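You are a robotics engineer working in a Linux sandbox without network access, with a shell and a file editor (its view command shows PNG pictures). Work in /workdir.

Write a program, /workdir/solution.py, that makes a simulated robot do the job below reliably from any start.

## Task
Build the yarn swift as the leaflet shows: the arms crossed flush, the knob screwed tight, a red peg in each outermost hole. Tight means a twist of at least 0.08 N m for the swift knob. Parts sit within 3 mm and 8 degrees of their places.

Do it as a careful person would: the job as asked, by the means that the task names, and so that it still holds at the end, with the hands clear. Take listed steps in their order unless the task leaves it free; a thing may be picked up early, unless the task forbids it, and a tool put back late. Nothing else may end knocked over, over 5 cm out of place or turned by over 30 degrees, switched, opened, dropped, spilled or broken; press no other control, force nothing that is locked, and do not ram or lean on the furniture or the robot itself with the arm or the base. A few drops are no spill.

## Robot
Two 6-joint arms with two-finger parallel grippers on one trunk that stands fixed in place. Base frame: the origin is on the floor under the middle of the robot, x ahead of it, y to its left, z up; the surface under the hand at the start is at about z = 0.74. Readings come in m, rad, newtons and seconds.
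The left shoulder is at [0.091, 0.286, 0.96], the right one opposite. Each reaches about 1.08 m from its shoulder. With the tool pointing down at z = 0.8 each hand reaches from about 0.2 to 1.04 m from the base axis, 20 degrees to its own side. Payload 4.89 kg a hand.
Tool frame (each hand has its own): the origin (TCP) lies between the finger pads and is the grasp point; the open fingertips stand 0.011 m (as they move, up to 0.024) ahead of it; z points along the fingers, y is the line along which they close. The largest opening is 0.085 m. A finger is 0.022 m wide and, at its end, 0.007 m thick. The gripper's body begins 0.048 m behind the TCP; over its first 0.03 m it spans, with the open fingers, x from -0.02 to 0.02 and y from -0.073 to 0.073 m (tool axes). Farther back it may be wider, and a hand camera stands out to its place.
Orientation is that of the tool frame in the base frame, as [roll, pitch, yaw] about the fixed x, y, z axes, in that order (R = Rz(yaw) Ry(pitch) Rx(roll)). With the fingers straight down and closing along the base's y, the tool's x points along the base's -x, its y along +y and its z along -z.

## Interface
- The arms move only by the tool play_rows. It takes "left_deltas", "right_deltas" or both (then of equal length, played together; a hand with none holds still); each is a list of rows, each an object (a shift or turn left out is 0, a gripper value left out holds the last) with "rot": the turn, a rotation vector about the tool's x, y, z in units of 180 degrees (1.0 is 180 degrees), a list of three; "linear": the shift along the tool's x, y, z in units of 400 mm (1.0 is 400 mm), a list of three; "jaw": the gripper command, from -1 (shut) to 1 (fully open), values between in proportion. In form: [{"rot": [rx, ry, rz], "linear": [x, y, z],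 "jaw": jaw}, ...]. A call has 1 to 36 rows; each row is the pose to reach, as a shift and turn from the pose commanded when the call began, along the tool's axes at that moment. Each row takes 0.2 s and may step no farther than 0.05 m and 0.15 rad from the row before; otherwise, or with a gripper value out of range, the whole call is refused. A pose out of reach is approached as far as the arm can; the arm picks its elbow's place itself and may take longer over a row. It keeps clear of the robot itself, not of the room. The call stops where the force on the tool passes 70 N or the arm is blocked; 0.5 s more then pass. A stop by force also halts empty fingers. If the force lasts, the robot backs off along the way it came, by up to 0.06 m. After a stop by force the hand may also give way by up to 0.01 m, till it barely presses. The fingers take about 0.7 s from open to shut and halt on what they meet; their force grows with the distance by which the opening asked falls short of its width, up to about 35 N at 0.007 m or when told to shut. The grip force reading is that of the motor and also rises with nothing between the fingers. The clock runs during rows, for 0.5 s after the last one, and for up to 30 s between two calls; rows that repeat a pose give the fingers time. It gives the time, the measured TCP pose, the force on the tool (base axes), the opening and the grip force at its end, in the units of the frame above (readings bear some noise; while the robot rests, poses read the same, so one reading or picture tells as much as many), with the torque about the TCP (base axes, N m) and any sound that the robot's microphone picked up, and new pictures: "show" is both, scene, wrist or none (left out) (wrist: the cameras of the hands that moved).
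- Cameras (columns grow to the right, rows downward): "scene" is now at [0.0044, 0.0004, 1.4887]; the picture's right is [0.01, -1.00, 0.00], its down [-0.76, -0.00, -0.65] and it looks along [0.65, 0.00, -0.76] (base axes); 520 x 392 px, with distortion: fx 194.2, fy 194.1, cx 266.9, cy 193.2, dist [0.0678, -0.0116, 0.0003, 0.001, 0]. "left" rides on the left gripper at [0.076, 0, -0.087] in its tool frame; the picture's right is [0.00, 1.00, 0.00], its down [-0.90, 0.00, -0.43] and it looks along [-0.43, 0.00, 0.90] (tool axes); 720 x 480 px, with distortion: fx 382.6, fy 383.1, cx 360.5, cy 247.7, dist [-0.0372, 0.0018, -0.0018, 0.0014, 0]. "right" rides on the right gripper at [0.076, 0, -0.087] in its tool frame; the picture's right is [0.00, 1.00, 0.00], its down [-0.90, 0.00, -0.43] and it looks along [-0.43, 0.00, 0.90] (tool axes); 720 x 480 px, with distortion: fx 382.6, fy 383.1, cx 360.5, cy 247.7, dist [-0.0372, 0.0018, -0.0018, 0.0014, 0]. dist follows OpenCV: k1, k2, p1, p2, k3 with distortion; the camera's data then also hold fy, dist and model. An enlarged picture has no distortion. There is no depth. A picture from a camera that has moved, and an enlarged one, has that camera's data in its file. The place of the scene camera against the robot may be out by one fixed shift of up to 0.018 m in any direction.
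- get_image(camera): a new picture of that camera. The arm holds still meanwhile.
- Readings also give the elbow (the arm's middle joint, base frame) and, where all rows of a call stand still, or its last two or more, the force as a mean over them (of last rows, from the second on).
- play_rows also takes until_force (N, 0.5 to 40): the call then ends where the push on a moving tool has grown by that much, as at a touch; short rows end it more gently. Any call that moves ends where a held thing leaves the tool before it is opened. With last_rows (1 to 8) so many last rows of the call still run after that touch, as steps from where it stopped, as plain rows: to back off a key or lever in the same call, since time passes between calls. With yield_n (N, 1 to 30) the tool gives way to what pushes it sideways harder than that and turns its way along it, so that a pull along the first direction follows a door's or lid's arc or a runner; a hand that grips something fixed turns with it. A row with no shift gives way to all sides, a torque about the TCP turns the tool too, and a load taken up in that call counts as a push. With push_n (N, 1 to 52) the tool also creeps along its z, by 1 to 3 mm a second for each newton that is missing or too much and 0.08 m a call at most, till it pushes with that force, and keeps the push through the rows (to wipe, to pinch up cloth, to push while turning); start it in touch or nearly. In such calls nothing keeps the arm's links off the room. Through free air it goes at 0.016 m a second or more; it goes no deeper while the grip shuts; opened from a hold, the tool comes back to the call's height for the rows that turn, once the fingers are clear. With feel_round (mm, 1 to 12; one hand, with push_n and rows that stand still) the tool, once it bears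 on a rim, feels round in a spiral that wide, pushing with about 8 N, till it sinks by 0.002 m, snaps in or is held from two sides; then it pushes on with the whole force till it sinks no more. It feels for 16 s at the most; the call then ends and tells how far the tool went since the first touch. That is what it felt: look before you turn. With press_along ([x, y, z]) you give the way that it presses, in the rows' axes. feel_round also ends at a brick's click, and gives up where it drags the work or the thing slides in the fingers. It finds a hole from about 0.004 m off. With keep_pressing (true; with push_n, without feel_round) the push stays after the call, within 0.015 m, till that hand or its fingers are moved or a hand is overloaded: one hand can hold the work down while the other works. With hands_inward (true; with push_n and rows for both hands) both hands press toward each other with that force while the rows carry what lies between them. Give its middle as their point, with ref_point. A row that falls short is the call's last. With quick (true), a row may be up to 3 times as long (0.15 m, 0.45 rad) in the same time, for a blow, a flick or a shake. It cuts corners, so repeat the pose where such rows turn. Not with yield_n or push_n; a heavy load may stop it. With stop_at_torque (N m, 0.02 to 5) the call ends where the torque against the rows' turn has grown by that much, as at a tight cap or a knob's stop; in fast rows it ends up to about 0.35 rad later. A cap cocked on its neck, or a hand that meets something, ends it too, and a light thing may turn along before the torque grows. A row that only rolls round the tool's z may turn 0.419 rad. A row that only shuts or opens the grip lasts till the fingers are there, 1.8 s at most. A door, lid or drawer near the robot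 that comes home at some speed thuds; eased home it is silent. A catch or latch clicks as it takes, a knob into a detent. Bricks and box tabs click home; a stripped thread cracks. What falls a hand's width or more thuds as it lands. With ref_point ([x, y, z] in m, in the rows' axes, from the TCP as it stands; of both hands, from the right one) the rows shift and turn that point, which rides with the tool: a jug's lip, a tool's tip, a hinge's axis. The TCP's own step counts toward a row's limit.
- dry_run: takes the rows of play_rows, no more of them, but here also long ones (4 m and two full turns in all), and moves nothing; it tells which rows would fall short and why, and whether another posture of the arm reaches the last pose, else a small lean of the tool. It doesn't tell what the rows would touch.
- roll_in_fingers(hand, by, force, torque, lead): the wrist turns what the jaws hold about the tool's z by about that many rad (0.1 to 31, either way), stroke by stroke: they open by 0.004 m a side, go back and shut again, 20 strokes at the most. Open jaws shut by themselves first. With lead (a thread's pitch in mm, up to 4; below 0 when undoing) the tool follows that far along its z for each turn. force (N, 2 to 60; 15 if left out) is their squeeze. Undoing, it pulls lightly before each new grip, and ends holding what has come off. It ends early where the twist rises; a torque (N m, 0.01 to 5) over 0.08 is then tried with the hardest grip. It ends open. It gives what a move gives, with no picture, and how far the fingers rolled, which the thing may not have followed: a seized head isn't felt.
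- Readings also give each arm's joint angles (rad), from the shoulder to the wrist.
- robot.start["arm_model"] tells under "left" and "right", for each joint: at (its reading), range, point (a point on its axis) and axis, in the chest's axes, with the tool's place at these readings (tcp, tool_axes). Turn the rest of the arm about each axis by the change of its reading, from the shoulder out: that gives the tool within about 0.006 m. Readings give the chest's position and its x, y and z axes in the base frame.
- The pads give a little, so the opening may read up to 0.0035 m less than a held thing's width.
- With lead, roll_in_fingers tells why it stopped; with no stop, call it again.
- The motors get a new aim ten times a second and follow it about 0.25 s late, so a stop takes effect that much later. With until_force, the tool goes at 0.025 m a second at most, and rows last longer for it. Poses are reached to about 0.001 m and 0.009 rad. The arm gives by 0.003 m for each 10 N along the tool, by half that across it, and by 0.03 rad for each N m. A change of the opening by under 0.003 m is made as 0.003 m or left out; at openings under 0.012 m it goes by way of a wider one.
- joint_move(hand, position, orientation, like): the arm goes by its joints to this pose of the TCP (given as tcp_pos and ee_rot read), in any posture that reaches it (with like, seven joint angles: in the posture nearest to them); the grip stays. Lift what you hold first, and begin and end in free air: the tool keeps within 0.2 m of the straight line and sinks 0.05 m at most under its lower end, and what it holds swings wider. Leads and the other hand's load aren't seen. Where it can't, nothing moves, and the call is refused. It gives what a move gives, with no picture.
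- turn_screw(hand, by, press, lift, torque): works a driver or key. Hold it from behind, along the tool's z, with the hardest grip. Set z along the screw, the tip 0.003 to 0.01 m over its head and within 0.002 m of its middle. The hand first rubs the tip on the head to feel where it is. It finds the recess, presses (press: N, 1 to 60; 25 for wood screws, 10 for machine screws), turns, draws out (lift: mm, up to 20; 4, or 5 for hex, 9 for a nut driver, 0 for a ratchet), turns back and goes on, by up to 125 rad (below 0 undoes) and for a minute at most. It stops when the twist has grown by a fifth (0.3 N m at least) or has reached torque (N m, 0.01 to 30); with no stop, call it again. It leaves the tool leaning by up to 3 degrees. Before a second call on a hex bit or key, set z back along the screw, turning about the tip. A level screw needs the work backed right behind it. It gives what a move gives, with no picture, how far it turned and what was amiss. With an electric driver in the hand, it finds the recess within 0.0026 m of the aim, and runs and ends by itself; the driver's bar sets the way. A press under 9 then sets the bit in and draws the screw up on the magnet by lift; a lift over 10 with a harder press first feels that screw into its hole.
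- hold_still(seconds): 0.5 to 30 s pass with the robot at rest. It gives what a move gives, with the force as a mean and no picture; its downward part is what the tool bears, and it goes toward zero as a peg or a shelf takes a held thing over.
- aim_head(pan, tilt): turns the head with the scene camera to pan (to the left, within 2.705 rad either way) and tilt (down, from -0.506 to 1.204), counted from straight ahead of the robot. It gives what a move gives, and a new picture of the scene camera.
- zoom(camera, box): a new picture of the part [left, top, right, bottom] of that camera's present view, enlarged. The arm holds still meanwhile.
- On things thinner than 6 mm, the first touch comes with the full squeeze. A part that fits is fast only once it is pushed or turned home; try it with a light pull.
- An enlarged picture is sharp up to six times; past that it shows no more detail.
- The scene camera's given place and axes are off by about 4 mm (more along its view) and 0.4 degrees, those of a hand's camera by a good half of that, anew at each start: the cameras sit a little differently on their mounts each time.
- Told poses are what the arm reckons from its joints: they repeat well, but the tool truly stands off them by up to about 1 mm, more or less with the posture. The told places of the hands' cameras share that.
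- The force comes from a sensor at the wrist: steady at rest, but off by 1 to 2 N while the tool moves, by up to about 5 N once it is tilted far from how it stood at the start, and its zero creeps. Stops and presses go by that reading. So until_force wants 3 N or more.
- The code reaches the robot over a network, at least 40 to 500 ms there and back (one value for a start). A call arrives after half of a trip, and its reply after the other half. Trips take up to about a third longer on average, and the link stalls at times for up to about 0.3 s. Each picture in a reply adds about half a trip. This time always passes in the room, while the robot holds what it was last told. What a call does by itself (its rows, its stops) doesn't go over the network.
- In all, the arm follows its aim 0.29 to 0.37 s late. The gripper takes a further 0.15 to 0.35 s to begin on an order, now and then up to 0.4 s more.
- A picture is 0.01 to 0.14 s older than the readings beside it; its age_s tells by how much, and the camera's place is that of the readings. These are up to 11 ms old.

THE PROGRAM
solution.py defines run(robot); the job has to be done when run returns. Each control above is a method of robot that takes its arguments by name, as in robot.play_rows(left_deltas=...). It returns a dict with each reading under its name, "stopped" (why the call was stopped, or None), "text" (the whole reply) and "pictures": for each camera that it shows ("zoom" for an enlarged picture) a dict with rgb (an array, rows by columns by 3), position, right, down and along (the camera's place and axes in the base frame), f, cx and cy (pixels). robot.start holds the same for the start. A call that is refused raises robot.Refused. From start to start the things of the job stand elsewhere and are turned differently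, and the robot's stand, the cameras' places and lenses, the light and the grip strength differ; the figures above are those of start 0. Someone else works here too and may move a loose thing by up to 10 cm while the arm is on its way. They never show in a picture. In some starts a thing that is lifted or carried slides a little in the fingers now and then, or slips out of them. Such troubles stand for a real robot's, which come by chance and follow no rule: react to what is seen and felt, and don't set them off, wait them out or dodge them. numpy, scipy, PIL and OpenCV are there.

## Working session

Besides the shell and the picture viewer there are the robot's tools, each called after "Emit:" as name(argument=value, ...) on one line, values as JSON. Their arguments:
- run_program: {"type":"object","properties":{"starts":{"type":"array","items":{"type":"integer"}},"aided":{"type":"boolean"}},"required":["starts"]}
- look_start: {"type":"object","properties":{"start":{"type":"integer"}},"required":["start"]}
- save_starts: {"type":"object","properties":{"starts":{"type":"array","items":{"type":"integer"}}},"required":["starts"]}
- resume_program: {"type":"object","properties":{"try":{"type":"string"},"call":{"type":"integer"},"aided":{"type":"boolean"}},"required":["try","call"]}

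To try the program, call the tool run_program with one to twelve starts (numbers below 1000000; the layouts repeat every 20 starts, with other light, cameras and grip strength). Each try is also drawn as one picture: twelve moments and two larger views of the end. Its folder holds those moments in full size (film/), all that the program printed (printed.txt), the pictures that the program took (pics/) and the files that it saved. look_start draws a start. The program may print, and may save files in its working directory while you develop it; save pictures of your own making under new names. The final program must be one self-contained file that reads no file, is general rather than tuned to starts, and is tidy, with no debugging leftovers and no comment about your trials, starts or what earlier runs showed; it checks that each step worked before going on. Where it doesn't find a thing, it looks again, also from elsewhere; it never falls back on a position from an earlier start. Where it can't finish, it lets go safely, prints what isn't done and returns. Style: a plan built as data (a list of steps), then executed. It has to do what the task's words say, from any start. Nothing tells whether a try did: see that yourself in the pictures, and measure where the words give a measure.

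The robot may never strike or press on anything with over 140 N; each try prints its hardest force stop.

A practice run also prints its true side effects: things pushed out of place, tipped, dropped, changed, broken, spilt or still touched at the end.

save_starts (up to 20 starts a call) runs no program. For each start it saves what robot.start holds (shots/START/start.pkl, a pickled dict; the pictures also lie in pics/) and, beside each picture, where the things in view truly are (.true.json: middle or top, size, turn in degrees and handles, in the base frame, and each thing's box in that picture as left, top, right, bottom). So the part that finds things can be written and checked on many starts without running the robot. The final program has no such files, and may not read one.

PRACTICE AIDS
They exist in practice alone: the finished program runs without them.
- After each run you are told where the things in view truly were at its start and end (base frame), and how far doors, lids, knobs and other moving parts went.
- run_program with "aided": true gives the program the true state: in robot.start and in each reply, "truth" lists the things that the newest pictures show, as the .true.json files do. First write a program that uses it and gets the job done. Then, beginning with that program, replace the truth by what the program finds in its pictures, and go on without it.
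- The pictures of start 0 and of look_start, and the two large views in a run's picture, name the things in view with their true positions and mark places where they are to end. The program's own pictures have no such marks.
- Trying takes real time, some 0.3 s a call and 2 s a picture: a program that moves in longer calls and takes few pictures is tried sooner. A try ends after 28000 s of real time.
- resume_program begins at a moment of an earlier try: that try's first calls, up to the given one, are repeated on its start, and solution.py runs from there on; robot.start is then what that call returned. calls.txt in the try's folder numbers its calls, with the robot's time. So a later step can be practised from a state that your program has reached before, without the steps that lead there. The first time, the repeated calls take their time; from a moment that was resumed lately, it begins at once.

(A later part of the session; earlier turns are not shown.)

```bash
cd /workdir && awk -F'[][]' '$2>=79 && $2<=108' runs/022_start52/notes.txt | cut -c1-150; awk '$1>=89 && $1<=101' runs/022_start52/trace.txt | cut -c1-150; grep -E "in hand|down |thread|cross " runs/022_start45/notes.txt | tail -12 | cut -c1-130
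```

```text
[79]    flat 0.882 [-0.002  0.008 -1.   ] 0.819 [0.15  0.018 1.339]
[79]    located lower arm 0.819 [0.58  0.134 0.756] [-0.  0. -1.]
[79]    grasp lower arm left False 3.46 [ 0.593  0.386 -0.707] 0.26
[85]    close look lower arm 0.907 [0.468 0.553 0.   ]
[94]    in hand lower arm 1.0 [ 0.18  -0.099  0.157] [-3.33  -1.335  1.283]
[94]    in hand lower arm 0.99 [-0.048 -0.12   0.664] [-3.496  0.334  1.31 ]
[94]    in hand lower arm 1.0 [-0.787 -0.222  1.778] [-3.001  6.554  2.995]
[99]    put down lower arm [0.4   0.08  0.765] [-0.    -0.716 -0.698] [0.013 0.    1.   ]
[101]    STOP play_rows stopped in row 19 (right hand): the held thing left the tool; the commanded pose is now the measured one
[101]    SOUND heard: thud
[101] put on the arm with its notch up: the lower arm slipped out of the fingers
[104]    sight 0.906 [0.401 0.001] 0.001
[107]    sight 0.918 [0.401 0.004] 0.003
[108]    flat 0.797 [0.002 0.002 1.   ] 0.807 [ 0.009 -0.234  1.349]
[108]    located lower arm 0.807 [0.401 0.002 0.74 ] [0. 0. 1.]
[108]    grasp lower arm left True 0.039 [-0. -0. -1.] 0.0
89 189.9 play l [0.6234, 0.1624, 0.7956] [-3.134, -0.792, 0.573] F[0.2, 0.3, -1.0] T[0.01, -0.06, -0.08] w0.0279 g28.9 [] 
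90 191.6 play l [0.593, 0.1432, 0.8306] [-3.136, -0.792, 0.573] F[0.3, 0.4, -0.8] T[0.01, -0.02, -0.06] w0.0279 g29.1 [] 
91 194.4 play l [0.5936, 0.1434, 1.0089] [-3.136, -0.792, 0.573] F[0.6, 0.2, -0.9] T[0.02, -0.01, -0.03] w0.0279 g28.6 [] 
92 198.9 play l [0.5155, 0.0657, 1.0699] [-3.082, 0.073, 1.115] F[0.8, 0.5, -1.4] T[-0.05, 0.1, 0.0] w0.0279 g28.7 [] 
93 202.8 play l [0.4497, -0.0003, 1.1198] [3.136, 0.789, 1.573] F[-1.5, 1.4, -2.4] T[-0.36, -0.19, 0.21] w0.0279 g29.1 [] 
95 209.5 play r [0.4497, -0.0904, 1.305] [-3.128, 0.763, -1.562] F[2.3, 0.8, -0.5] T[-0.01, 0.26, 0.19] w0.0484 g0.0 [] 
96 213.8 play r [0.4494, -0.034, 1.248] [-3.128, 0.763, -1.564] F[2.2, 0.7, -0.3] T[0.0, 0.26, 0.2] w0.0484 g0.1 [('until_force', 6.0)] 
97 216.2 play r [0.4493, -0.034, 1.248] [-3.129, 0.763, -1.564] F[1.5, 1.0, 0.2] T[-0.09, 0.32, 0.35] w0.0279 g29.5 [] 
98 217.9 play l [0.4499, -0.0004, 1.1195] [3.14, 0.787, 1.576] F[-1.5, 1.3, -1.3] T[-0.38, -0.19, 0.21] w0.0484 g0.1 [] 
99 220.3 play l [0.4489, 0.0707, 1.1903] [3.14, 0.787, 1.576] F[-1.8, 1.0, -1.0] T[-0.32, -0.22, 0.24] w0.0484 g0.1 [] 
100 226.6 play l [0.3609, 0.3301, 1.2194] [-3.138, 0.002, 3.137] F[0.6, -0.3, -0.2] T[0.03, 0.06, -0.01] w0.0484 g0.1 [] 
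101 231.1 play r [0.4011, 0.0761, 1.1423] [-3.136, -0.74, -1.566] F[-2.5, -0.6, -0.4] T[0.03, -0.31, 0.25] w0.0 g23.2 [] stopped in row 19 (right hand
[186]    in hand upper arm 0.9 [ 0.334 -0.046  0.508] [-0.165 -7.622  1.026]
[186]    thread 0.748 [0.98 0.11 0.  ]
[186]    cross 0.926 -0.003
[193]    down [-0.064  0.066 29.746] 2.5 [-0.9 -0.4 -1.8]
[194] cross it with the arm with its notch down: the upper arm did not slide home
[199]    in hand upper arm 0.89 [-0.201  0.038  0.068] [ 0.365  1.722 -0.128]
[199]    in hand upper arm 0.89 [-0.212  0.038  0.091] [ 0.356  1.636 -0.129]
[199]    in hand upper arm 0.89 [-0.216  0.027  0.09 ] [ 1.065  1.753 -0.124]
[199]    thread 0.784 [-0.008 -0.055  0.   ]
[199]    cross 0.919 0.0
[204]    down [-0.013  0.228 -0.482] 2.5 [-0.3  0.3  0.3]
[207] done: cross it with the arm with its notch down
```

View /workdir/runs/022_start52/film.png

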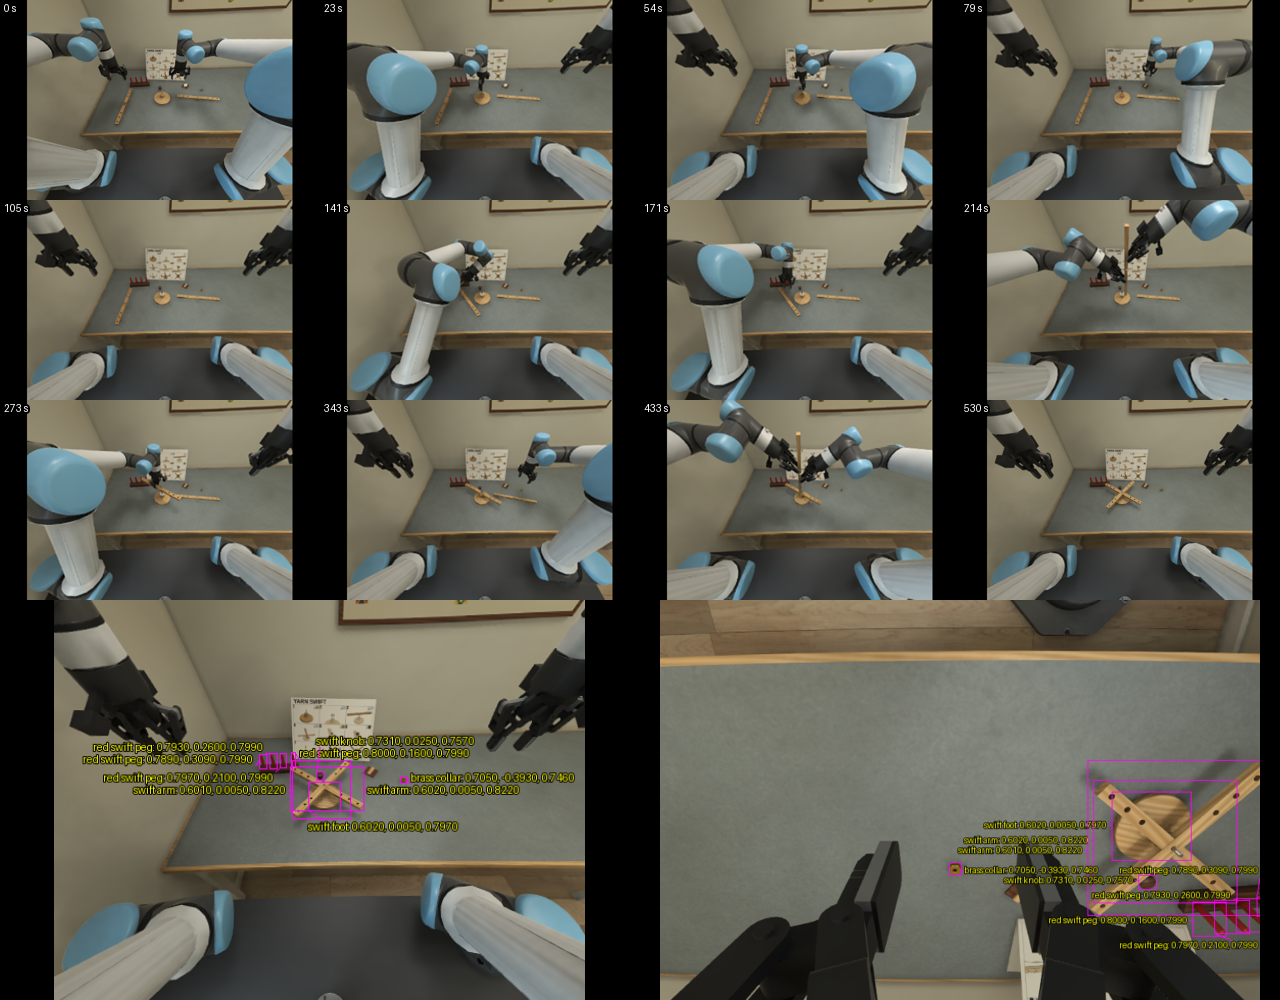

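```bash
cd /workdir; ls; wc -l src/*.py; cat mk.sh
```

```text
dv.py
e1.py
e2.py
e3.py
e4.py
ed.py
geo0.py
lg.py
lib0.py
lib1.py
mk.sh
mont.py
mounts.pkl
o0.py
pics
runs
sab.sh
shots
show.py
solution.py
src
src_v1
start0
t1.py
t10.py
t11.py
t12.py
t13.py
t14.py
t15.py
t16.py
t17.py
t18.py
t19.py
t2.py
t20.py
t21.py
t22.py
t2b.py
t3.py
t4.py
t5.py
t6.py
t7.py
t8.py
t9.py
v0.py
x_settle.py
zdev.py
zsab.py
  105 src/a_head.py
  197 src/b_shapes.py
  183 src/c_view.py
  119 src/d_chart.py
  146 src/e_hand.py
  269 src/f_bench.py
   39 src/g_mover.py
  303 src/h_finder.py
  179 src/i_handler.py
  225 src/j_builder.py
   41 src/k_plan.py
 1806 total
#!/bin/sh
cd /workdir; cat src/*.py > solution.py
[ "$1" = final ] || cat zdev.py >> solution.py
python -c "import ast;ast.parse(open('solution.py').read())" && wc -l solution.py
```

```bash
cd /workdir; cat src/a_head.py src/b_shapes.py src/c_view.py
```

```text
"""Builds the yarn swift: washer, both arms, collar and knob on the foot's spindle, then four pegs.

The head camera maps the table. Each hand's camera is calibrated on the foot and then measures
every part on the table, again in the fingers, and the place where it is to go. Lengths are in m.
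"""
from dataclasses import dataclass
from itertools import product

import cv2
import numpy as np
from scipy import ndimage
from scipy.optimize import least_squares
from scipy.spatial import cKDTree
from scipy.spatial.transform import Rotation

TABLE = 0.74
UP = np.array([0.0, 0.0, 1.0])
OVER_ALL = 0.87  # a height that clears the spindle and the pegs in their block
STEEPEST = 0.98  # the greatest tilt of a tool that works on the table
FORBIDDEN = 100.0  # the cost of what must not be done


class Trouble(Exception):
    """A step did not work out; it may be tried again."""


# ---------------------------------------------------------------- poses (4 x 4 matrices)

def pose(position=(0, 0, 0), rotation=np.eye(3)):
    result = np.eye(4)
    result[:3, :3], result[:3, 3] = rotation, position
    return result


def turn(vector):
    return Rotation.from_rotvec(vector).as_matrix()


def turn_between(a, b):
    """The rotation vector that takes pose a to pose b, in a's axes."""
    return Rotation.from_matrix(a[:3, :3].T @ b[:3, :3]).as_rotvec()


def upright(x, y, z, yaw=0.0):
    return pose((x, y, z), turn(yaw * UP))


def downward(position, yaw, pitch=0.0):
    """A tool pose with the fingers down. At yaw 0 the camera is on the robot's side."""
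    return pose(position, turn(yaw * UP) @ turn((0, pitch, 0)) @ np.diag([-1.0, 1.0, -1.0]))


def shifted(frame, shift):
    return pose(frame[:3, 3] + shift, frame[:3, :3])


def backed(tool, by):
    """The tool pose drawn back along its fingers."""
    return shifted(tool, -by * tool[:3, 2])


def at_height(frame, z):
    return shifted(frame, (z - frame[2, 3]) * UP)


def apply(frame, points):
    return np.asarray(points) @ frame[:3, :3].T + frame[:3, 3]


def inverse(frame):
    return pose(-frame[:3, :3].T @ frame[:3, 3], frame[:3, :3].T)


def yaw_of(frame):
    return np.arctan2(-frame[0, 1], frame[1, 1])


def wrap(angle, period=2 * np.pi):
    return (angle + period / 2) % period - period / 2


def heading(angle):
    return np.array([np.cos(angle), np.sin(angle), 0.0])


def unit(vectors):
    return vectors / (np.linalg.norm(vectors, axis=-1, keepdims=True) + 1e-12)


def pointing(axis):
    """A rotation that takes the z axis to this direction."""
    bearing, tilt = np.arctan2(axis[1], axis[0]), np.arccos(np.clip(axis[2], -1, 1))
    return turn(bearing * UP) @ turn((0, tilt, 0))


def apart(a, b):
    """The distance of two poses, seen from above."""
    return np.linalg.norm(a[:2, 3] - b[:2, 3])


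def shortfall(value, wanted, least):
    """A cost: nothing at the wanted value or more, 1 at the least, and forbidding below that."""
    return np.maximum((wanted - value) / (wanted - least), 0) ** 2 + FORBIDDEN * (value < least)


# ---------------------------------------------------------------- shapes of the parts

def ring(radius, z, x=0.0, count=48):
    """Points and tangents of a level circle."""
    angle = np.linspace(0, 2 * np.pi, count, endpoint=False)
    cos, sin = np.cos(angle), np.sin(angle)
    return (np.column_stack([x + radius * cos, radius * sin, np.full(count, z)]),
            np.column_stack([-sin, cos, np.zeros(count)]))


def line(start, end, spacing):
    """Points and tangents of a straight edge."""
    start, end = np.array(start, float), np.array(end, float)
    length = np.linalg.norm(end - start)
    count = max(1, round(length / spacing))
    share = (np.arange(count)[:, None] + 0.5) / count
    return start + share * (end - start), np.tile((end - start) / length, (count, 1))


def joined(edges):
    return np.vstack([edge[0] for edge in edges]), np.vstack([edge[1] for edge in edges])


def unhidden(edges, eye, inside):
    """Those of the edge points, with their tangents, that the shape's own inside does not hide from eye."""
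    points, tangents = edges
    ahead = points[:, None] + unit(eye - points)[:, None] * np.linspace(0.001, 0.06, 40)[:, None]
    shown = ~inside(ahead).any(1)
    return points[shown], tangents[shown]


class Box:
    """A box between two corners, in the axes of frame."""

    def __init__(self, low, high, frame=np.eye(4)):
        self.low, self.high = np.minimum(low, high), np.maximum(low, high)
        self.frame = frame

    def at(self, frame):
        return Box(self.low, self.high, frame @ self.frame)

    def grown(self, by):
        return Box(self.low - by, self.high + by, self.frame)

    def points(self, spacing=np.inf):
        """Points all through the box; its corners, if no spacing is given."""
        axes = [np.linspace(a, b, int((b - a) / spacing) + 2) for a, b in zip(self.low, self.high)]
        return apply(self.frame, np.stack(np.meshgrid(*axes), -1).reshape(-1, 3))

    def distance(self, points):
        """How near the points come; below zero if one is inside."""
        local = apply(inverse(self.frame), points)
        out = np.maximum(self.low - local, local - self.high)
        return (np.linalg.norm(np.maximum(out, 0), axis=1) + np.minimum(out.max(1), 0)).min(initial=1.0)

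    def hides(self, points, eye):
        back = inverse(self.frame)
        start = apply(back, eye)
        rays = apply(back, points) - start + 1e-12
        a, b = (self.low - start) / rays, (self.high - start) / rays
        return np.maximum(np.minimum(a, b).max(-1), 0) < np.minimum(np.maximum(a, b).min(-1), 1)


def slab(length, width, height):
    return Box((-length / 2, -width / 2, 0), (length / 2, width / 2, height))


class Turned:
    """A round part, given by its profile and the rims on its top, each as (radius, height) in mm."""

    def __init__(self, profile, rims=(), spacing=0.001, stepped=False):
        profile = np.array(profile, float) / 1000
        self.profile = np.vstack([[0, profile[0, 1]], profile, [0, profile[-1, 1]]])
        self.rims = [ring(r / 1000, z / 1000, count=24) for r, z in rims]
        self.spacing = spacing
        self.radius, self.height = profile.max(0)
        self.tiers = profile[1::2] if stepped else [profile.max(0)]

    def radius_at(self, z):
        return np.interp(z, self.profile[:, 1], self.profile[:, 0], left=0, right=0)

    def inside(self, points):
        return np.hypot(points[..., 0], points[..., 1]) < self.radius_at(points[..., 2]) - 0.0001

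    def outline(self, eye):
        """Points and tangents of the edges that show from eye, in the part's own axes."""
        start, step = self.profile[:-1], np.diff(self.profile, axis=0)
        outward = np.column_stack([step[:, 1], -step[:, 0]])
        offset = outward[:, 1] * (eye[2] - start[:, 1]) - outward[:, 0] * start[:, 0]
        reach, bearing = np.hypot(eye[0], eye[1]), np.arctan2(eye[1], eye[0])
        edges = []
        for face in range(1, len(start)):
            (radius, z), end = start[face], self.profile[face + 1]
            points, tangents = ring(radius, z, count=max(12, int(2 * np.pi * radius / self.spacing)))
            toward = points[:, :2] @ eye[:2] / radius
            before, after = (outward[k, 0] * toward + offset[k] > 0 for k in (face - 1, face))
            edges.append((points[before != after], tangents[before != after]))
            if abs(offset[face]) < abs(outward[face, 0] * reach):
                half = np.arccos(-offset[face] / (outward[face, 0] * reach))
                spacing = max(self.spacing, (end[1] - z) / 25)
                for side in (heading(bearing - half), heading(bearing + half)):
                    edges.append(line(radius * side + z * UP, end[0] * side + end[1] * UP, spacing))
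        return joined([unhidden(joined(edges), eye, self.inside)] + self.rims)

    def points(self):
        heights = np.linspace(1e-5, self.height - 1e-5, int(self.height / 0.005) + 2)
        return np.vstack([ring(r, z, count=max(8, int(r * 900)))[0]
                          for r, z in zip(self.radius_at(heights), heights)])

    def boxes(self):
        return [slab(2 * radius, radius, top).at(upright(0, 0, 0, k * np.pi / 3))
                for radius, top in self.tiers for k in range(3)]


class Slat:
    """A swift arm; keep chooses the edges to use by their place along it (the notch's are bevelled and vague)."""
    length, width, height, notch = 0.38, 0.028, 0.016, 0.0292
    holes, hole_radius, bore_radius = (0.09, 0.13, 0.17), 0.00525, 0.00445

    def __init__(self, notch_up, keep=lambda x: np.abs(np.abs(x) - 0.015) > 0.001, spacing=0.003):
        self.notch_up = notch_up
        side, half, gap, floor = self.width / 2, self.length / 2, self.notch / 2, self.height / 2
        cut, whole = (self.height, 0) if notch_up else (0, self.height)
        corners = [(half, whole), (half, cut), (gap, cut), (gap, floor)]
        corners += [(-x, z) for x, z in corners[::-1]]
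        edges = [line((x, y, z), (next_x, y, next_z), spacing) for y in (-side, side)
                 for (x, z), (next_x, next_z) in zip(corners, corners[1:] + corners[:1])]
        edges += [line((x, -side, z), (x, side, z), spacing / 2) for x, z in corners if z != floor]
        edges += [ring(self.hole_radius, z, sign * x, 28) for x in self.holes for sign in (-1, 1) for z in (cut, whole)]
        edges += [ring(self.bore_radius, z, count=28) for z in (floor, whole)]
        points, tangents = joined(edges)
        self.edges = points[keep(points[:, 0])], tangents[keep(points[:, 0])]

    def part(self, keep, spacing=0.002):
        return Slat(self.notch_up, keep, spacing)

    def inside(self, points):
        x, y, z = np.abs(points[..., 0]), points[..., 1], points[..., 2] - self.height / 2
        solid = (x < self.length / 2) & (np.abs(y) < self.width / 2) & (np.abs(z) < self.height / 2)
        solid &= (x > self.notch / 2) | ((z > 0) != self.notch_up)
        for middle in self.holes:
            solid &= np.hypot(x - middle, y) > self.hole_radius
        return solid & (np.hypot(x, y) > self.bore_radius)

    def outline(self, eye):
        return unhidden(self.edges, eye, self.inside)

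    def points(self):
        return self.boxes()[0].points(0.008)

    def boxes(self):
        return [slab(self.length, self.width, self.height)]


class Solid:
    """Something made of boxes, which only has to be kept clear of."""

    def __init__(self, *boxes):
        self.parts = list(boxes)

    def points(self):
        return np.vstack([box.points(0.01) for box in self.parts])

    def boxes(self):
        return self.parts


def finger_reach(width):
    """How far the fingertips stand ahead of the TCP."""
    return 0.024 - 0.013 * ((width - 0.009) / 0.076) ** 2


def fingers(width):
    tip, gap = finger_reach(width), width / 2
    stages = (0.011, 0.009, tip - 0.02, tip), (0.012, 0.016, tip - 0.038, tip - 0.02), (0.02, 0.04, -0.048, tip - 0.038)
    return [Box((-half, side * gap, back), (half, side * (gap + thick), front))
            for half, thick, back, front in stages for side in (-1, 1)]


GRIPPER = [Box((-0.025, -0.073, -0.11), (0.025, 0.073, -0.048)),
           Box((-0.045, -0.045, -0.30), (0.045, 0.045, -0.085)),
           Box((0.03, -0.03, -0.13), (0.10, 0.03, -0.078))]

DISC = Turned([(74.1, 0), (75.05, 1), (75.05, 17.8), (74.8, 19.1), (74.05, 20.2), (71.7, 21.2)], spacing=0.003)
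THREAD = Turned([(4.05, 100.3), (4.05, 110.4), (2.9, 114)], spacing=0.0005)
FOOT = Turned([(75, 0), (75, 21), (21, 21.1), (21, 70), (4, 70.1), (4, 114)], stepped=True)
WASHER = Turned([(18.25, 0), (19.05, 0.8), (19.05, 3.2), (18.25, 4)], rims=[(4.44, 2.9)])
COLLAR = Turned([(11.9, 0), (13, 1.1), (13, 10.9), (11.9, 12)])
KNOB = Turned([(9.94, 0), (9.94, 14), (16.8, 19.2), (16.8, 28), (15.1, 31.4), (10, 34)])
PEG = Turned([(3.8, 0), (4.9, 1.5), (4.9, 14.89), (8, 14.9), (6.78, 96.6), (2.8, 101)], spacing=0.0006)
TENON = 0.015
REST = Solid(slab(0.06, 0.06, 0.006), slab(0.06, 0.018, 0.013))
BLOCK = Solid(slab(0.2, 0.05, 0.024))
LEAFLET = Solid(Box((-0.21, -0.001, 0), (0.21, 0.001, 0.297), pose((0, 0.022, 0), turn((0.468, 0, 0)))),
                Box((-0.21, -0.001, 0), (0.21, 0.001, 0.271), pose((0, -0.171, 0), turn((-0.219, 0, 0)))))


# ---------------------------------------------------------------- pictures and edge fits

@dataclass
class Fit:
    """A shape's pose as found in a picture, and the share of its edges that were seen there."""
    pose: np.ndarray
    support: float
    points: np.ndarray = ()
    pixels: np.ndarray = None
    normals: np.ndarray = None


class View:
    """A picture with its camera; mount is the correction (shift, turn) of the camera's told pose."""

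    def __init__(self, picture, mount=np.zeros(6), screens=()):
        self.rgb = picture["rgb"]
        axes = Rotation.from_matrix(np.column_stack([picture[k] for k in ("right", "down", "along")]))
        self.told = pose(picture["position"], axes.as_matrix())
        self.focal = np.array([picture["f"], picture.get("fy", picture["f"])])
        self.centre = np.array([picture["cx"], picture["cy"]])
        self.size = np.array(self.rgb.shape[1::-1])
        self.distortion = picture.get("dist")
        self.screens, self.blurred = list(screens), {}
        self.correct(mount)

    def correct(self, mount):
        self.camera = self.told @ pose(mount[:3], turn(mount[3:]))
        self.eye = self.camera[:3, 3]

    def project(self, points):
        local = (points - self.eye) @ self.camera[:3, :3]
        flat = np.clip(local[..., :2] / np.maximum(local[..., 2:], 1e-3), -2, 2)
        if self.distortion is not None:
            k1, k2, p1, p2, k3 = self.distortion
            x, y = flat[..., 0], flat[..., 1]
            r2 = x * x + y * y
            gain = 1 + r2 * (k1 + r2 * (k2 + r2 * k3))
            flat = np.stack([x * gain + 2 * p1 * x * y + p2 * (r2 + 2 * x * x),
                             y * gain + 2 * p2 * x * y + p1 * (r2 + 2 * y * y)], -1)
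        return flat * self.focal + self.centre

    def within(self, pixels, margin=1):
        return ((pixels >= margin) & (pixels <= self.size - 1 - margin)).all(-1)

    def shows(self, points):
        """Which points are in the picture and behind none of the screens (boxes in the way)."""
        shown = self.within(self.project(points), 3)
        for screen in self.screens:
            shown[shown] = ~screen.hides(points[shown], self.eye)
        return shown

    @staticmethod
    def sample(pixels, image):
        pixels = pixels.astype(np.float32)
        return cv2.remap(image, pixels[..., 0], pixels[..., 1], cv2.INTER_LINEAR, borderMode=cv2.BORDER_REPLICATE)

    def pixels_per_metre(self, point):
        return self.focal[0] / np.linalg.norm(point - self.eye)

    def box_round(self, point, radius):
        """The part of the picture to enlarge, to see everything within radius of point."""
        half = self.size / self.size[1] * radius * self.pixels_per_metre(point)
        half = np.clip(half, self.size / 12, self.size / 2)
        middle = np.clip(self.project(point), half, self.size - half)
        return [int(round(v)) for v in (*(middle - half), *(middle + half))]

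    def edges(self, shape, place):
        """The shape's edge points in sight (its own axes), their pixels and their normals there."""
        points, tangents = shape.outline(apply(inverse(place), self.eye))
        world = apply(place, points)
        pixels = self.project(world)
        along = self.project(apply(place, points + 1e-4 * tangents)) - pixels
        normals = unit(along[:, ::-1] * (1, -1))
        shown = self.shows(world)
        return points[shown], pixels[shown], normals[shown]

    def smoothed(self, blur, contrast=False):
        key = round(blur, 1 if blur < 2 else 0), contrast
        if key not in self.blurred:
            image = cv2.GaussianBlur(self.rgb.astype(np.float32), (0, 0), key[0])
            self.blurred[key] = colour_contrast(image) if contrast else image
        return self.blurred[key]

    def scores(self, shape, places, grain):
        """How well the shape's edges show at each of many places that are about grain apart."""
        middle = places[len(places) // 2]
        points, _, normals = self.edges(shape, middle)
        if len(points) < 12:
            return np.zeros(len(places))
        points, normals = (a[::len(a) // 150 + 1] for a in (points, normals))
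        blur = max(1.2, 0.4 * grain * self.pixels_per_metre(apply(middle, points.mean(0))))
        image = self.smoothed(blur, contrast=True)
        pixels = self.project(np.einsum("kij,nj->kni", places[:, :3, :3], points) + places[:, None, :3, 3])
        across = [self.sample(pixels + k * blur * normals, image) for k in (-3, -1, 1, 3)]
        sharp = 1.5 * (across[2] - across[1]) - 0.5 * (across[3] - across[0])
        strength = np.linalg.norm(sharp, axis=-1) * self.within(pixels)
        return (strength / (strength + 0.1)).mean(1)

    def match(self, shape, place, reach):
        """The sharpest edge within reach (pixels) of each of the shape's edge points."""
        points, pixels, normals = self.edges(shape, place)
        if len(points) < 12:
            return Fit(place, 0.0)
        steps = np.arange(-reach - 1.5, reach + 1.6, 0.5)
        colours = self.sample(pixels[:, None] + steps[:, None] * normals[:, None], self.smoothed(1.2))
        change = np.linalg.norm(colours[:, 4:] - colours[:, :-4], axis=-1)
        contrast = colour_contrast(colours)
        contrast = np.linalg.norm(contrast[:, 4:] - contrast[:, :-4], axis=-1)[:, 1:-1]
        before, here, after = change[:, :-2], change[:, 1:-1], change[:, 2:]
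        peak = (here >= before) & (here > after) & (here > 2.5)
        steps = steps[3:-3]
        best = np.argmax(peak * contrast * (1 - 0.5 * (steps / reach) ** 2), axis=1)
        pick = np.arange(len(points)), best
        bend = np.maximum(2 * here[pick] - before[pick] - after[pick], 1e-6)
        offset = steps[best] + 0.25 * (after[pick] - before[pick]) / bend
        found = peak[pick] & (contrast[pick] > 0.04)
        tolerance = max(1.2, 0.0003 * self.pixels_per_metre(apply(place, points.mean(0))))
        sharp = here[pick] > 2 * np.percentile(change, 15, axis=1)
        support = np.mean(found & sharp & (np.abs(offset) < tolerance))
        return Fit(place, support, points[found], (pixels + offset[:, None] * normals)[found], normals[found])

    def errors(self, seen, place, scale):
        """Weighted distances from the edges seen to those of the shape at place."""
        misfit = ((self.project(apply(place, seen.points)) - seen.pixels) * seen.normals).sum(1)
        return softened(misfit, scale) * 6 / np.sqrt(len(misfit))


def search(views, shape, places, grain):
    """The place, out of many about grain apart, where the shape's edges show best."""
    places = np.array(places)
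    scores = np.mean([view.scores(shape, places, grain) for view in views], axis=0)
    return Fit(places[np.argmax(scores) if scores.any() else len(places) // 2], scores.max())


def refine(views, shape, place, play, prior=None, axes=None, reach=0.0015):
    """Fits a shape to its edges in the views; play is how far it may shift along and turn about axes from prior."""
    prior = place if prior is None else prior
    axes = prior[:3, :3] if axes is None else axes
    play = np.array(play, float)
    free = play > 0
    start = np.r_[axes.T @ (place[:3, 3] - prior[:3, 3]), axes.T @ prior[:3, :3] @ turn_between(prior, place)]
    values = start[free] / play[free]

    def placed(scaled):
        change = start.copy()
        change[free] = scaled * play[free]
        return pose(prior[:3, 3] + axes @ change[:3], turn(axes @ change[3:]) @ prior[:3, :3])

    def errors(scaled):
        return np.concatenate([view.errors(seen, placed(scaled), span / 4) for view, seen, span in sights] + [scaled])

    for share in (1, 0.6, 0.35, 0.25):
        spans = [max(3, round(share * reach * view.pixels_per_metre(place[:3, 3]))) for view in views]
        sights = [(view, view.match(shape, place, span), span) for view, span in zip(views, spans)]
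        sights = [sight for sight in sights if len(sight[1].points) >= 12]
        if not sights:
            return Fit(place, 0.0)
        values = least_squares(errors, values, max_nfev=30).x
        place = placed(values)
    return Fit(place, np.mean([view.match(shape, place, max(4, span)).support for view, span in zip(views, spans)]))


def softened(errors, scale):
    """Residuals whose squares grow only slowly beyond scale, so that stray edges count little."""
    return np.sign(errors) * scale * np.sqrt(np.log1p((errors / scale) ** 2))


def colour_contrast(rgb):
    """Brightness, redness and yellowness on log scales; shade changes mostly the first."""
    red, green, blue = np.moveaxis(np.log(rgb.astype(np.float32) + 8), -1, 0)
    return np.stack([0.6 * green, 1.6 * (red - green), 1.6 * (green - blue)], -1)


def nearby(place, axes, ranges, grain):
    """Poses on a grid round place, shifted along axes within ranges."""
    steps = [np.arange(-round(r / grain), round(r / grain) + 1) * grain for r in ranges]
    shifts = np.stack(np.meshgrid(*steps), -1).reshape(-1, 3) @ axes.T
    places = np.tile(place, (len(shifts), 1, 1))
    places[:, :3, 3] += shifts
    return places
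```

```bash
cd /workdir; cat src/d_chart.py src/e_hand.py
```

```text
# ---------------------------------------------------------------- the table seen from above

@dataclass
class Stamp:
    """How a thing shows on the chart: a disc, or a bar if it has a length, and its least score."""
    colour: str
    height: float
    width: float
    length: float = 0.0
    least: float = 0.65
    open_behind: bool = False
    angles: tuple = (0.0, np.pi)

    def masks(self, angle, cell):
        """The cells that the thing covers, and a band round it where its colour should end."""
        count = int((max(self.length, self.width) / 2 + 0.035) / cell)
        x, y = np.mgrid[-count:count + 1, -count:count + 1] * cell
        along, across = x * np.cos(angle) + y * np.sin(angle), y * np.cos(angle) - x * np.sin(angle)
        if self.length:
            beyond = np.maximum(np.abs(along) - self.length / 2, np.abs(across) - self.width / 2)
        else:
            beyond = np.hypot(x, y) - self.width / 2
        behind = self.open_behind & (across < -self.width / 2)
        masks = beyond < 0, (beyond > 0.004) & (beyond < 0.018) & ~behind
        return [(mask / mask.sum()).astype(np.float32) for mask in masks]


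def rising(values, low, high):
    return np.clip((values - low) / (high - low), 0, 1)


class Chart:
    """Pictures laid onto level planes over the table, with colours told against the table's own."""
    cell = 0.003

    def __init__(self, views, low, high):
        self.views = views
        self.xs, self.ys = (np.arange(low[k], high[k], self.cell) for k in (0, 1))
        self.places = np.stack(np.meshgrid(self.xs, self.ys, indexing="ij"), -1)
        tones, known = self.tones(0.0)
        middle = known & (np.abs(self.places - (0.6, 0)) < (0.35, 0.55)).all(-1)
        self.table = self.table_tone(tones[middle if middle.any() else known])
        tones -= self.table
        bare = known & (np.abs(tones[..., 1:]) < 0.07).all(-1) & (tones[..., 0] < 0.35)
        light, share = (ndimage.gaussian_filter(a, 0.03 / self.cell) for a in (tones[..., 0] * bare, 1.0 * bare))
        self.light = light / (share + 0.01)

    @staticmethod
    def table_tone(tones):
        """The commonest colour."""
        tone = np.median(tones, axis=0)
        for _ in range(3):
            off = np.abs(tones[:, 1:] - tone[1:]).sum(1)
            tone = np.median(tones[off <= np.median(off)], axis=0)
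        return tone

    def tones(self, height):
        """Brightness, redness and yellowness (log scales) of the plane that high over the table."""
        points = np.dstack([self.places, np.full(self.places.shape[:2], TABLE + height)])
        total, count = np.zeros(points.shape), np.zeros(points.shape[:2])
        for view in self.views:
            shown = view.shows(view.eye + (points - view.eye) / (1 - height / (view.eye[2] - TABLE)))
            total[shown] += view.sample(view.project(points), view.smoothed(0.8))[shown]
            count += shown
        red, green, blue = np.moveaxis(np.log(total / np.maximum(count, 1)[..., None] + 4), -1, 0)
        return np.dstack([green, red - green, green - blue]), count > 0

    def layer(self, colour, height):
        """How much each cell is of that colour, and which cells were seen at all."""
        tones, known = self.tones(height)
        bright, redness, yellowness = np.moveaxis(tones - self.table, -1, 0)
        bright = bright - self.light
        red, brass = rising(redness - yellowness, 0.35, 0.6), rising(yellowness, 0.45, 0.65)
        timber = rising(redness + yellowness, 0.15, 0.3) * (1 - brass) * (1 - red)
        pale = rising(bright + 3 * (yellowness - redness), -0.35, -0.1)
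        layers = {"red": red, "brass": brass * (1 - red), "wood": timber * pale, "dark": timber * (1 - pale),
                  "white": rising(bright, 0.2, 0.4) * (1 - rising(redness + yellowness, 0.25, 0.4))}
        return (layers[colour] * known).astype(np.float32), known.astype(np.float32)

    def find(self, stamp, near=None, within=np.inf, count=1):
        """The best places for a stamp, as (score, pose); a clean match scores about 1."""
        layer, known = self.layer(stamp.colour, stamp.height)
        angles = np.arange(*stamp.angles, min(0.06, 0.014 / stamp.length)) if stamp.length else [0.0]
        scores = []
        for angle in angles:
            inside, band = stamp.masks(angle, self.cell)
            match, seen = (cv2.filter2D(a, -1, mask, borderType=cv2.BORDER_CONSTANT)
                           for a, mask in ((layer, inside - band), (known, inside)))
            scores.append(match + 0.3 * (1 - seen))
        best, turned = np.max(scores, axis=0), np.argmax(scores, axis=0)
        distance = np.linalg.norm(self.places - near[:2, 3], axis=-1) if near is not None else 0.0
        liking = best - 0.5 * distance - 2.0 * (distance > within)
        found = []
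        for _ in range(count):
            cell = np.unravel_index(np.argmax(liking), best.shape)
            place = upright(*self.places[cell], TABLE, angles[turned[cell]])
            found.append((best[cell], place))
            local = np.abs((self.places - place[:2, 3]) @ place[:2, :2])
            liking[(local < (max(stamp.length, stamp.width), stamp.width)).all(-1)] = -2
        return found

    def table_edges(self):
        """The near and far corners of the table, told by the wooden strips along its edges."""
        wood, known = self.layer("wood", 0.0)
        middle = np.abs(self.places - (0.62, -0.05)) < (0.3, 0.55)

        def strip(axis, start, end, otherwise):
            places = (self.xs, self.ys)[axis]
            counted = known * middle[..., 1 - axis]
            share = (wood * counted).sum(1 - axis) / (counted.sum(1 - axis) + 30)
            share *= (places > start) & (places < end)
            if share.max() < 0.3:
                return otherwise
            return np.median(places[share > 0.8 * share.max()][-6:])

        return (np.array([strip(0, 0, 0.33, self.xs[0]), self.ys[0]]),
                np.array([strip(0, 0.9, 2, self.xs[-1]), strip(1, 0.45, 2, self.ys[-1])]))


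# ---------------------------------------------------------------- the robot's hands

class Link:
    """The robot and its latest readings."""

    def __init__(self, robot):
        self.robot, self.reading = robot, dict(robot.start)

    def call(self, control, **arguments):
        try:
            reply = getattr(self.robot, control)(**arguments)
        except self.robot.Refused as refusal:
            raise Trouble(f"{control} was refused: {refusal}")
        self.reading.update(reply)
        return reply

    def picture(self, camera, box=None):
        if box is None:
            return self.call("get_image", camera=camera)["pictures"][camera]
        return self.call("zoom", camera=camera, box=box)["pictures"]["zoom"]


@dataclass
class Posture:
    """An arm's heading, the tool's twist from it, the reach to spare and the wrist's three joints."""
    bearing: float
    twist: float
    spare: float
    joints: np.ndarray


class Hand:
    """One arm with its gripper and its camera."""
    widest = 0.085

    def __init__(self, link, side):
        self.link, self.side = link, side
        self.outward = 1 if side == "left" else -1
        start = link.robot.start
        self.shoulder = np.add(start["chest position"], start["arm_model"][side]["point"][0])
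        self.parked = downward((0.36, 0.355 * self.outward - 0.025, 1.22), 0.0)
        self.lens = View(start["pictures"][side])
        self.lens_place = inverse(self.pose) @ self.lens.told
        self.mount = np.zeros(6)
        self.load = None

    def reads(self, name):
        return np.array(self.link.reading[f"{self.side}_{name}"], float)

    @property
    def pose(self):
        return pose(self.reads("tcp_pos"), Rotation.from_euler("xyz", self.reads("ee_rot")).as_matrix())

    @property
    def width(self):
        return float(self.reads("width"))

    def posture(self, tool):
        last = apply(tool, (0, 0, -0.242))
        x, y, _ = last - self.shoulder
        span = np.sqrt(max(x * x + y * y - 0.133 ** 2, 0))
        bearing = np.arctan2(y, x) + self.outward * np.arctan2(0.133, span)
        left = heading(bearing + np.pi / 2)
        ahead = unit(np.cross(tool[:3, 2], left))
        middle = last - 0.1 * ahead
        first = middle + 0.127 * self.outward * left
        twist = np.arctan2(-ahead @ tool[:3, 1], -ahead @ tool[:3, 0])
        spare = min(0.817 - np.linalg.norm(first - self.shoulder), span - 0.15)
        return Posture(bearing, twist, spare, np.array([first, middle, last]))

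    def path(self, start, end, pace=0.03):
        """Rows from start to end, eased at both ends; the wrist turns the way that it is free to."""
        yaws = [posture.bearing + posture.twist for posture in map(self.posture, (start, end))]
        leans = [upright(0, 0, 0, -yaw) @ p for yaw, p in zip(yaws, (start, end))]
        shift, spin, lean = end[:3, 3] - start[:3, 3], yaws[1] - yaws[0], turn_between(*leans)
        count = int(max(np.linalg.norm(shift) / pace, (abs(spin) + np.linalg.norm(lean)) / 0.09)) + 1
        shares = np.arange(1, count + 1) / count
        return [pose(start[:3, 3] + s * shift, turn((yaws[0] + s * spin) * UP) @ leans[0][:3, :3] @ turn(s * lean))
                for s in shares * shares * (3 - 2 * shares)]

    def play(self, poses, width=None, **options):
        """Plays the poses as rows. Tells why the call was stopped, if it was."""
        start = self.pose
        rows = [{"linear": (apply(inverse(start), p[:3, 3]) / 0.4).tolist(),
                 "rot": (turn_between(start, p) / np.pi).tolist()} for p in poses]
        if width is not None:
            rows = [dict(row, jaw=float(np.clip(2 * width / self.widest - 1, -1, 1))) for row in rows]
        stopped = self.link.call("play_rows", **{f"{self.side}_deltas": rows}, **options)["stopped"]
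        if self.load and (self.width < 0.4 * self.load.grip.width or "left the tool" in (stopped or "")):
            raise self.release().missed("slipped out of the fingers")
        return stopped

    def move(self, goal, width=None, pace=0.03):
        poses = self.path(self.pose, goal, pace)
        if len(poses) > 30:
            self.move(poses[len(poses) // 2], width, pace)
            return self.move(goal, width, pace)
        stopped = self.play(poses + poses[-1:], width)
        if stopped or np.linalg.norm(self.pose[:3, 3] - goal[:3, 3]) > 0.01:
            raise Trouble(f"the {self.side} hand fell short of its goal ({stopped or 'out of reach'})")

    def settle(self, goal, point):
        """Goes to goal, and brings this point of the tool's frame as near its place as the arm's steps allow."""
        self.move(goal, pace=0.015)
        for near_enough in (0.0004, 0.0005, 0.0006, 0.0007, 0.0008):
            off = apply(goal, point) - apply(self.pose, point)
            if np.linalg.norm(off * (1, 1, 0.2)) < near_enough:
                break
            self.move(shifted(self.pose, off))

    def rise(self, by):
        self.move(shifted(self.pose, by * UP), pace=0.015)

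    def draw_back(self, by):
        self.move(backed(self.pose, by), pace=0.015)

    def feel(self, shift, force, step):
        """Shifts the tool slowly. Tells whether it was stopped by a touch on the way."""
        start = self.pose
        count = int(np.clip(np.ceil(np.linalg.norm(shift) / step), 1, 35))
        poses = [shifted(start, shift * k / count) for k in range(1, count + 1)]
        return self.play(poses + poses[-1:], until_force=force) is not None

    def feel_down(self, z, force, step):
        return self.feel((z - self.pose[2, 3]) * UP, force, step)

    def set_jaws(self, width):
        self.play([self.pose] * 3, width)

    def release(self):
        """Notes that the hand no longer has its load."""
        thing, self.load = self.load, None
        thing.ride(None)
        return thing

    def look(self, point=None, radius=None, screens=()):
        """A picture from the hand's camera: all of it, or the part within radius of point."""
        tool, box = self.pose, None
        if point is not None:
            self.lens.told = tool @ self.lens_place
            self.lens.correct(self.mount)
            box = self.lens.box_round(point, radius)
        own = [finger.grown(0.001).at(tool) for finger in fingers(self.width)]
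        return View(self.link.picture(self.side, box), self.mount, own + list(screens))
```

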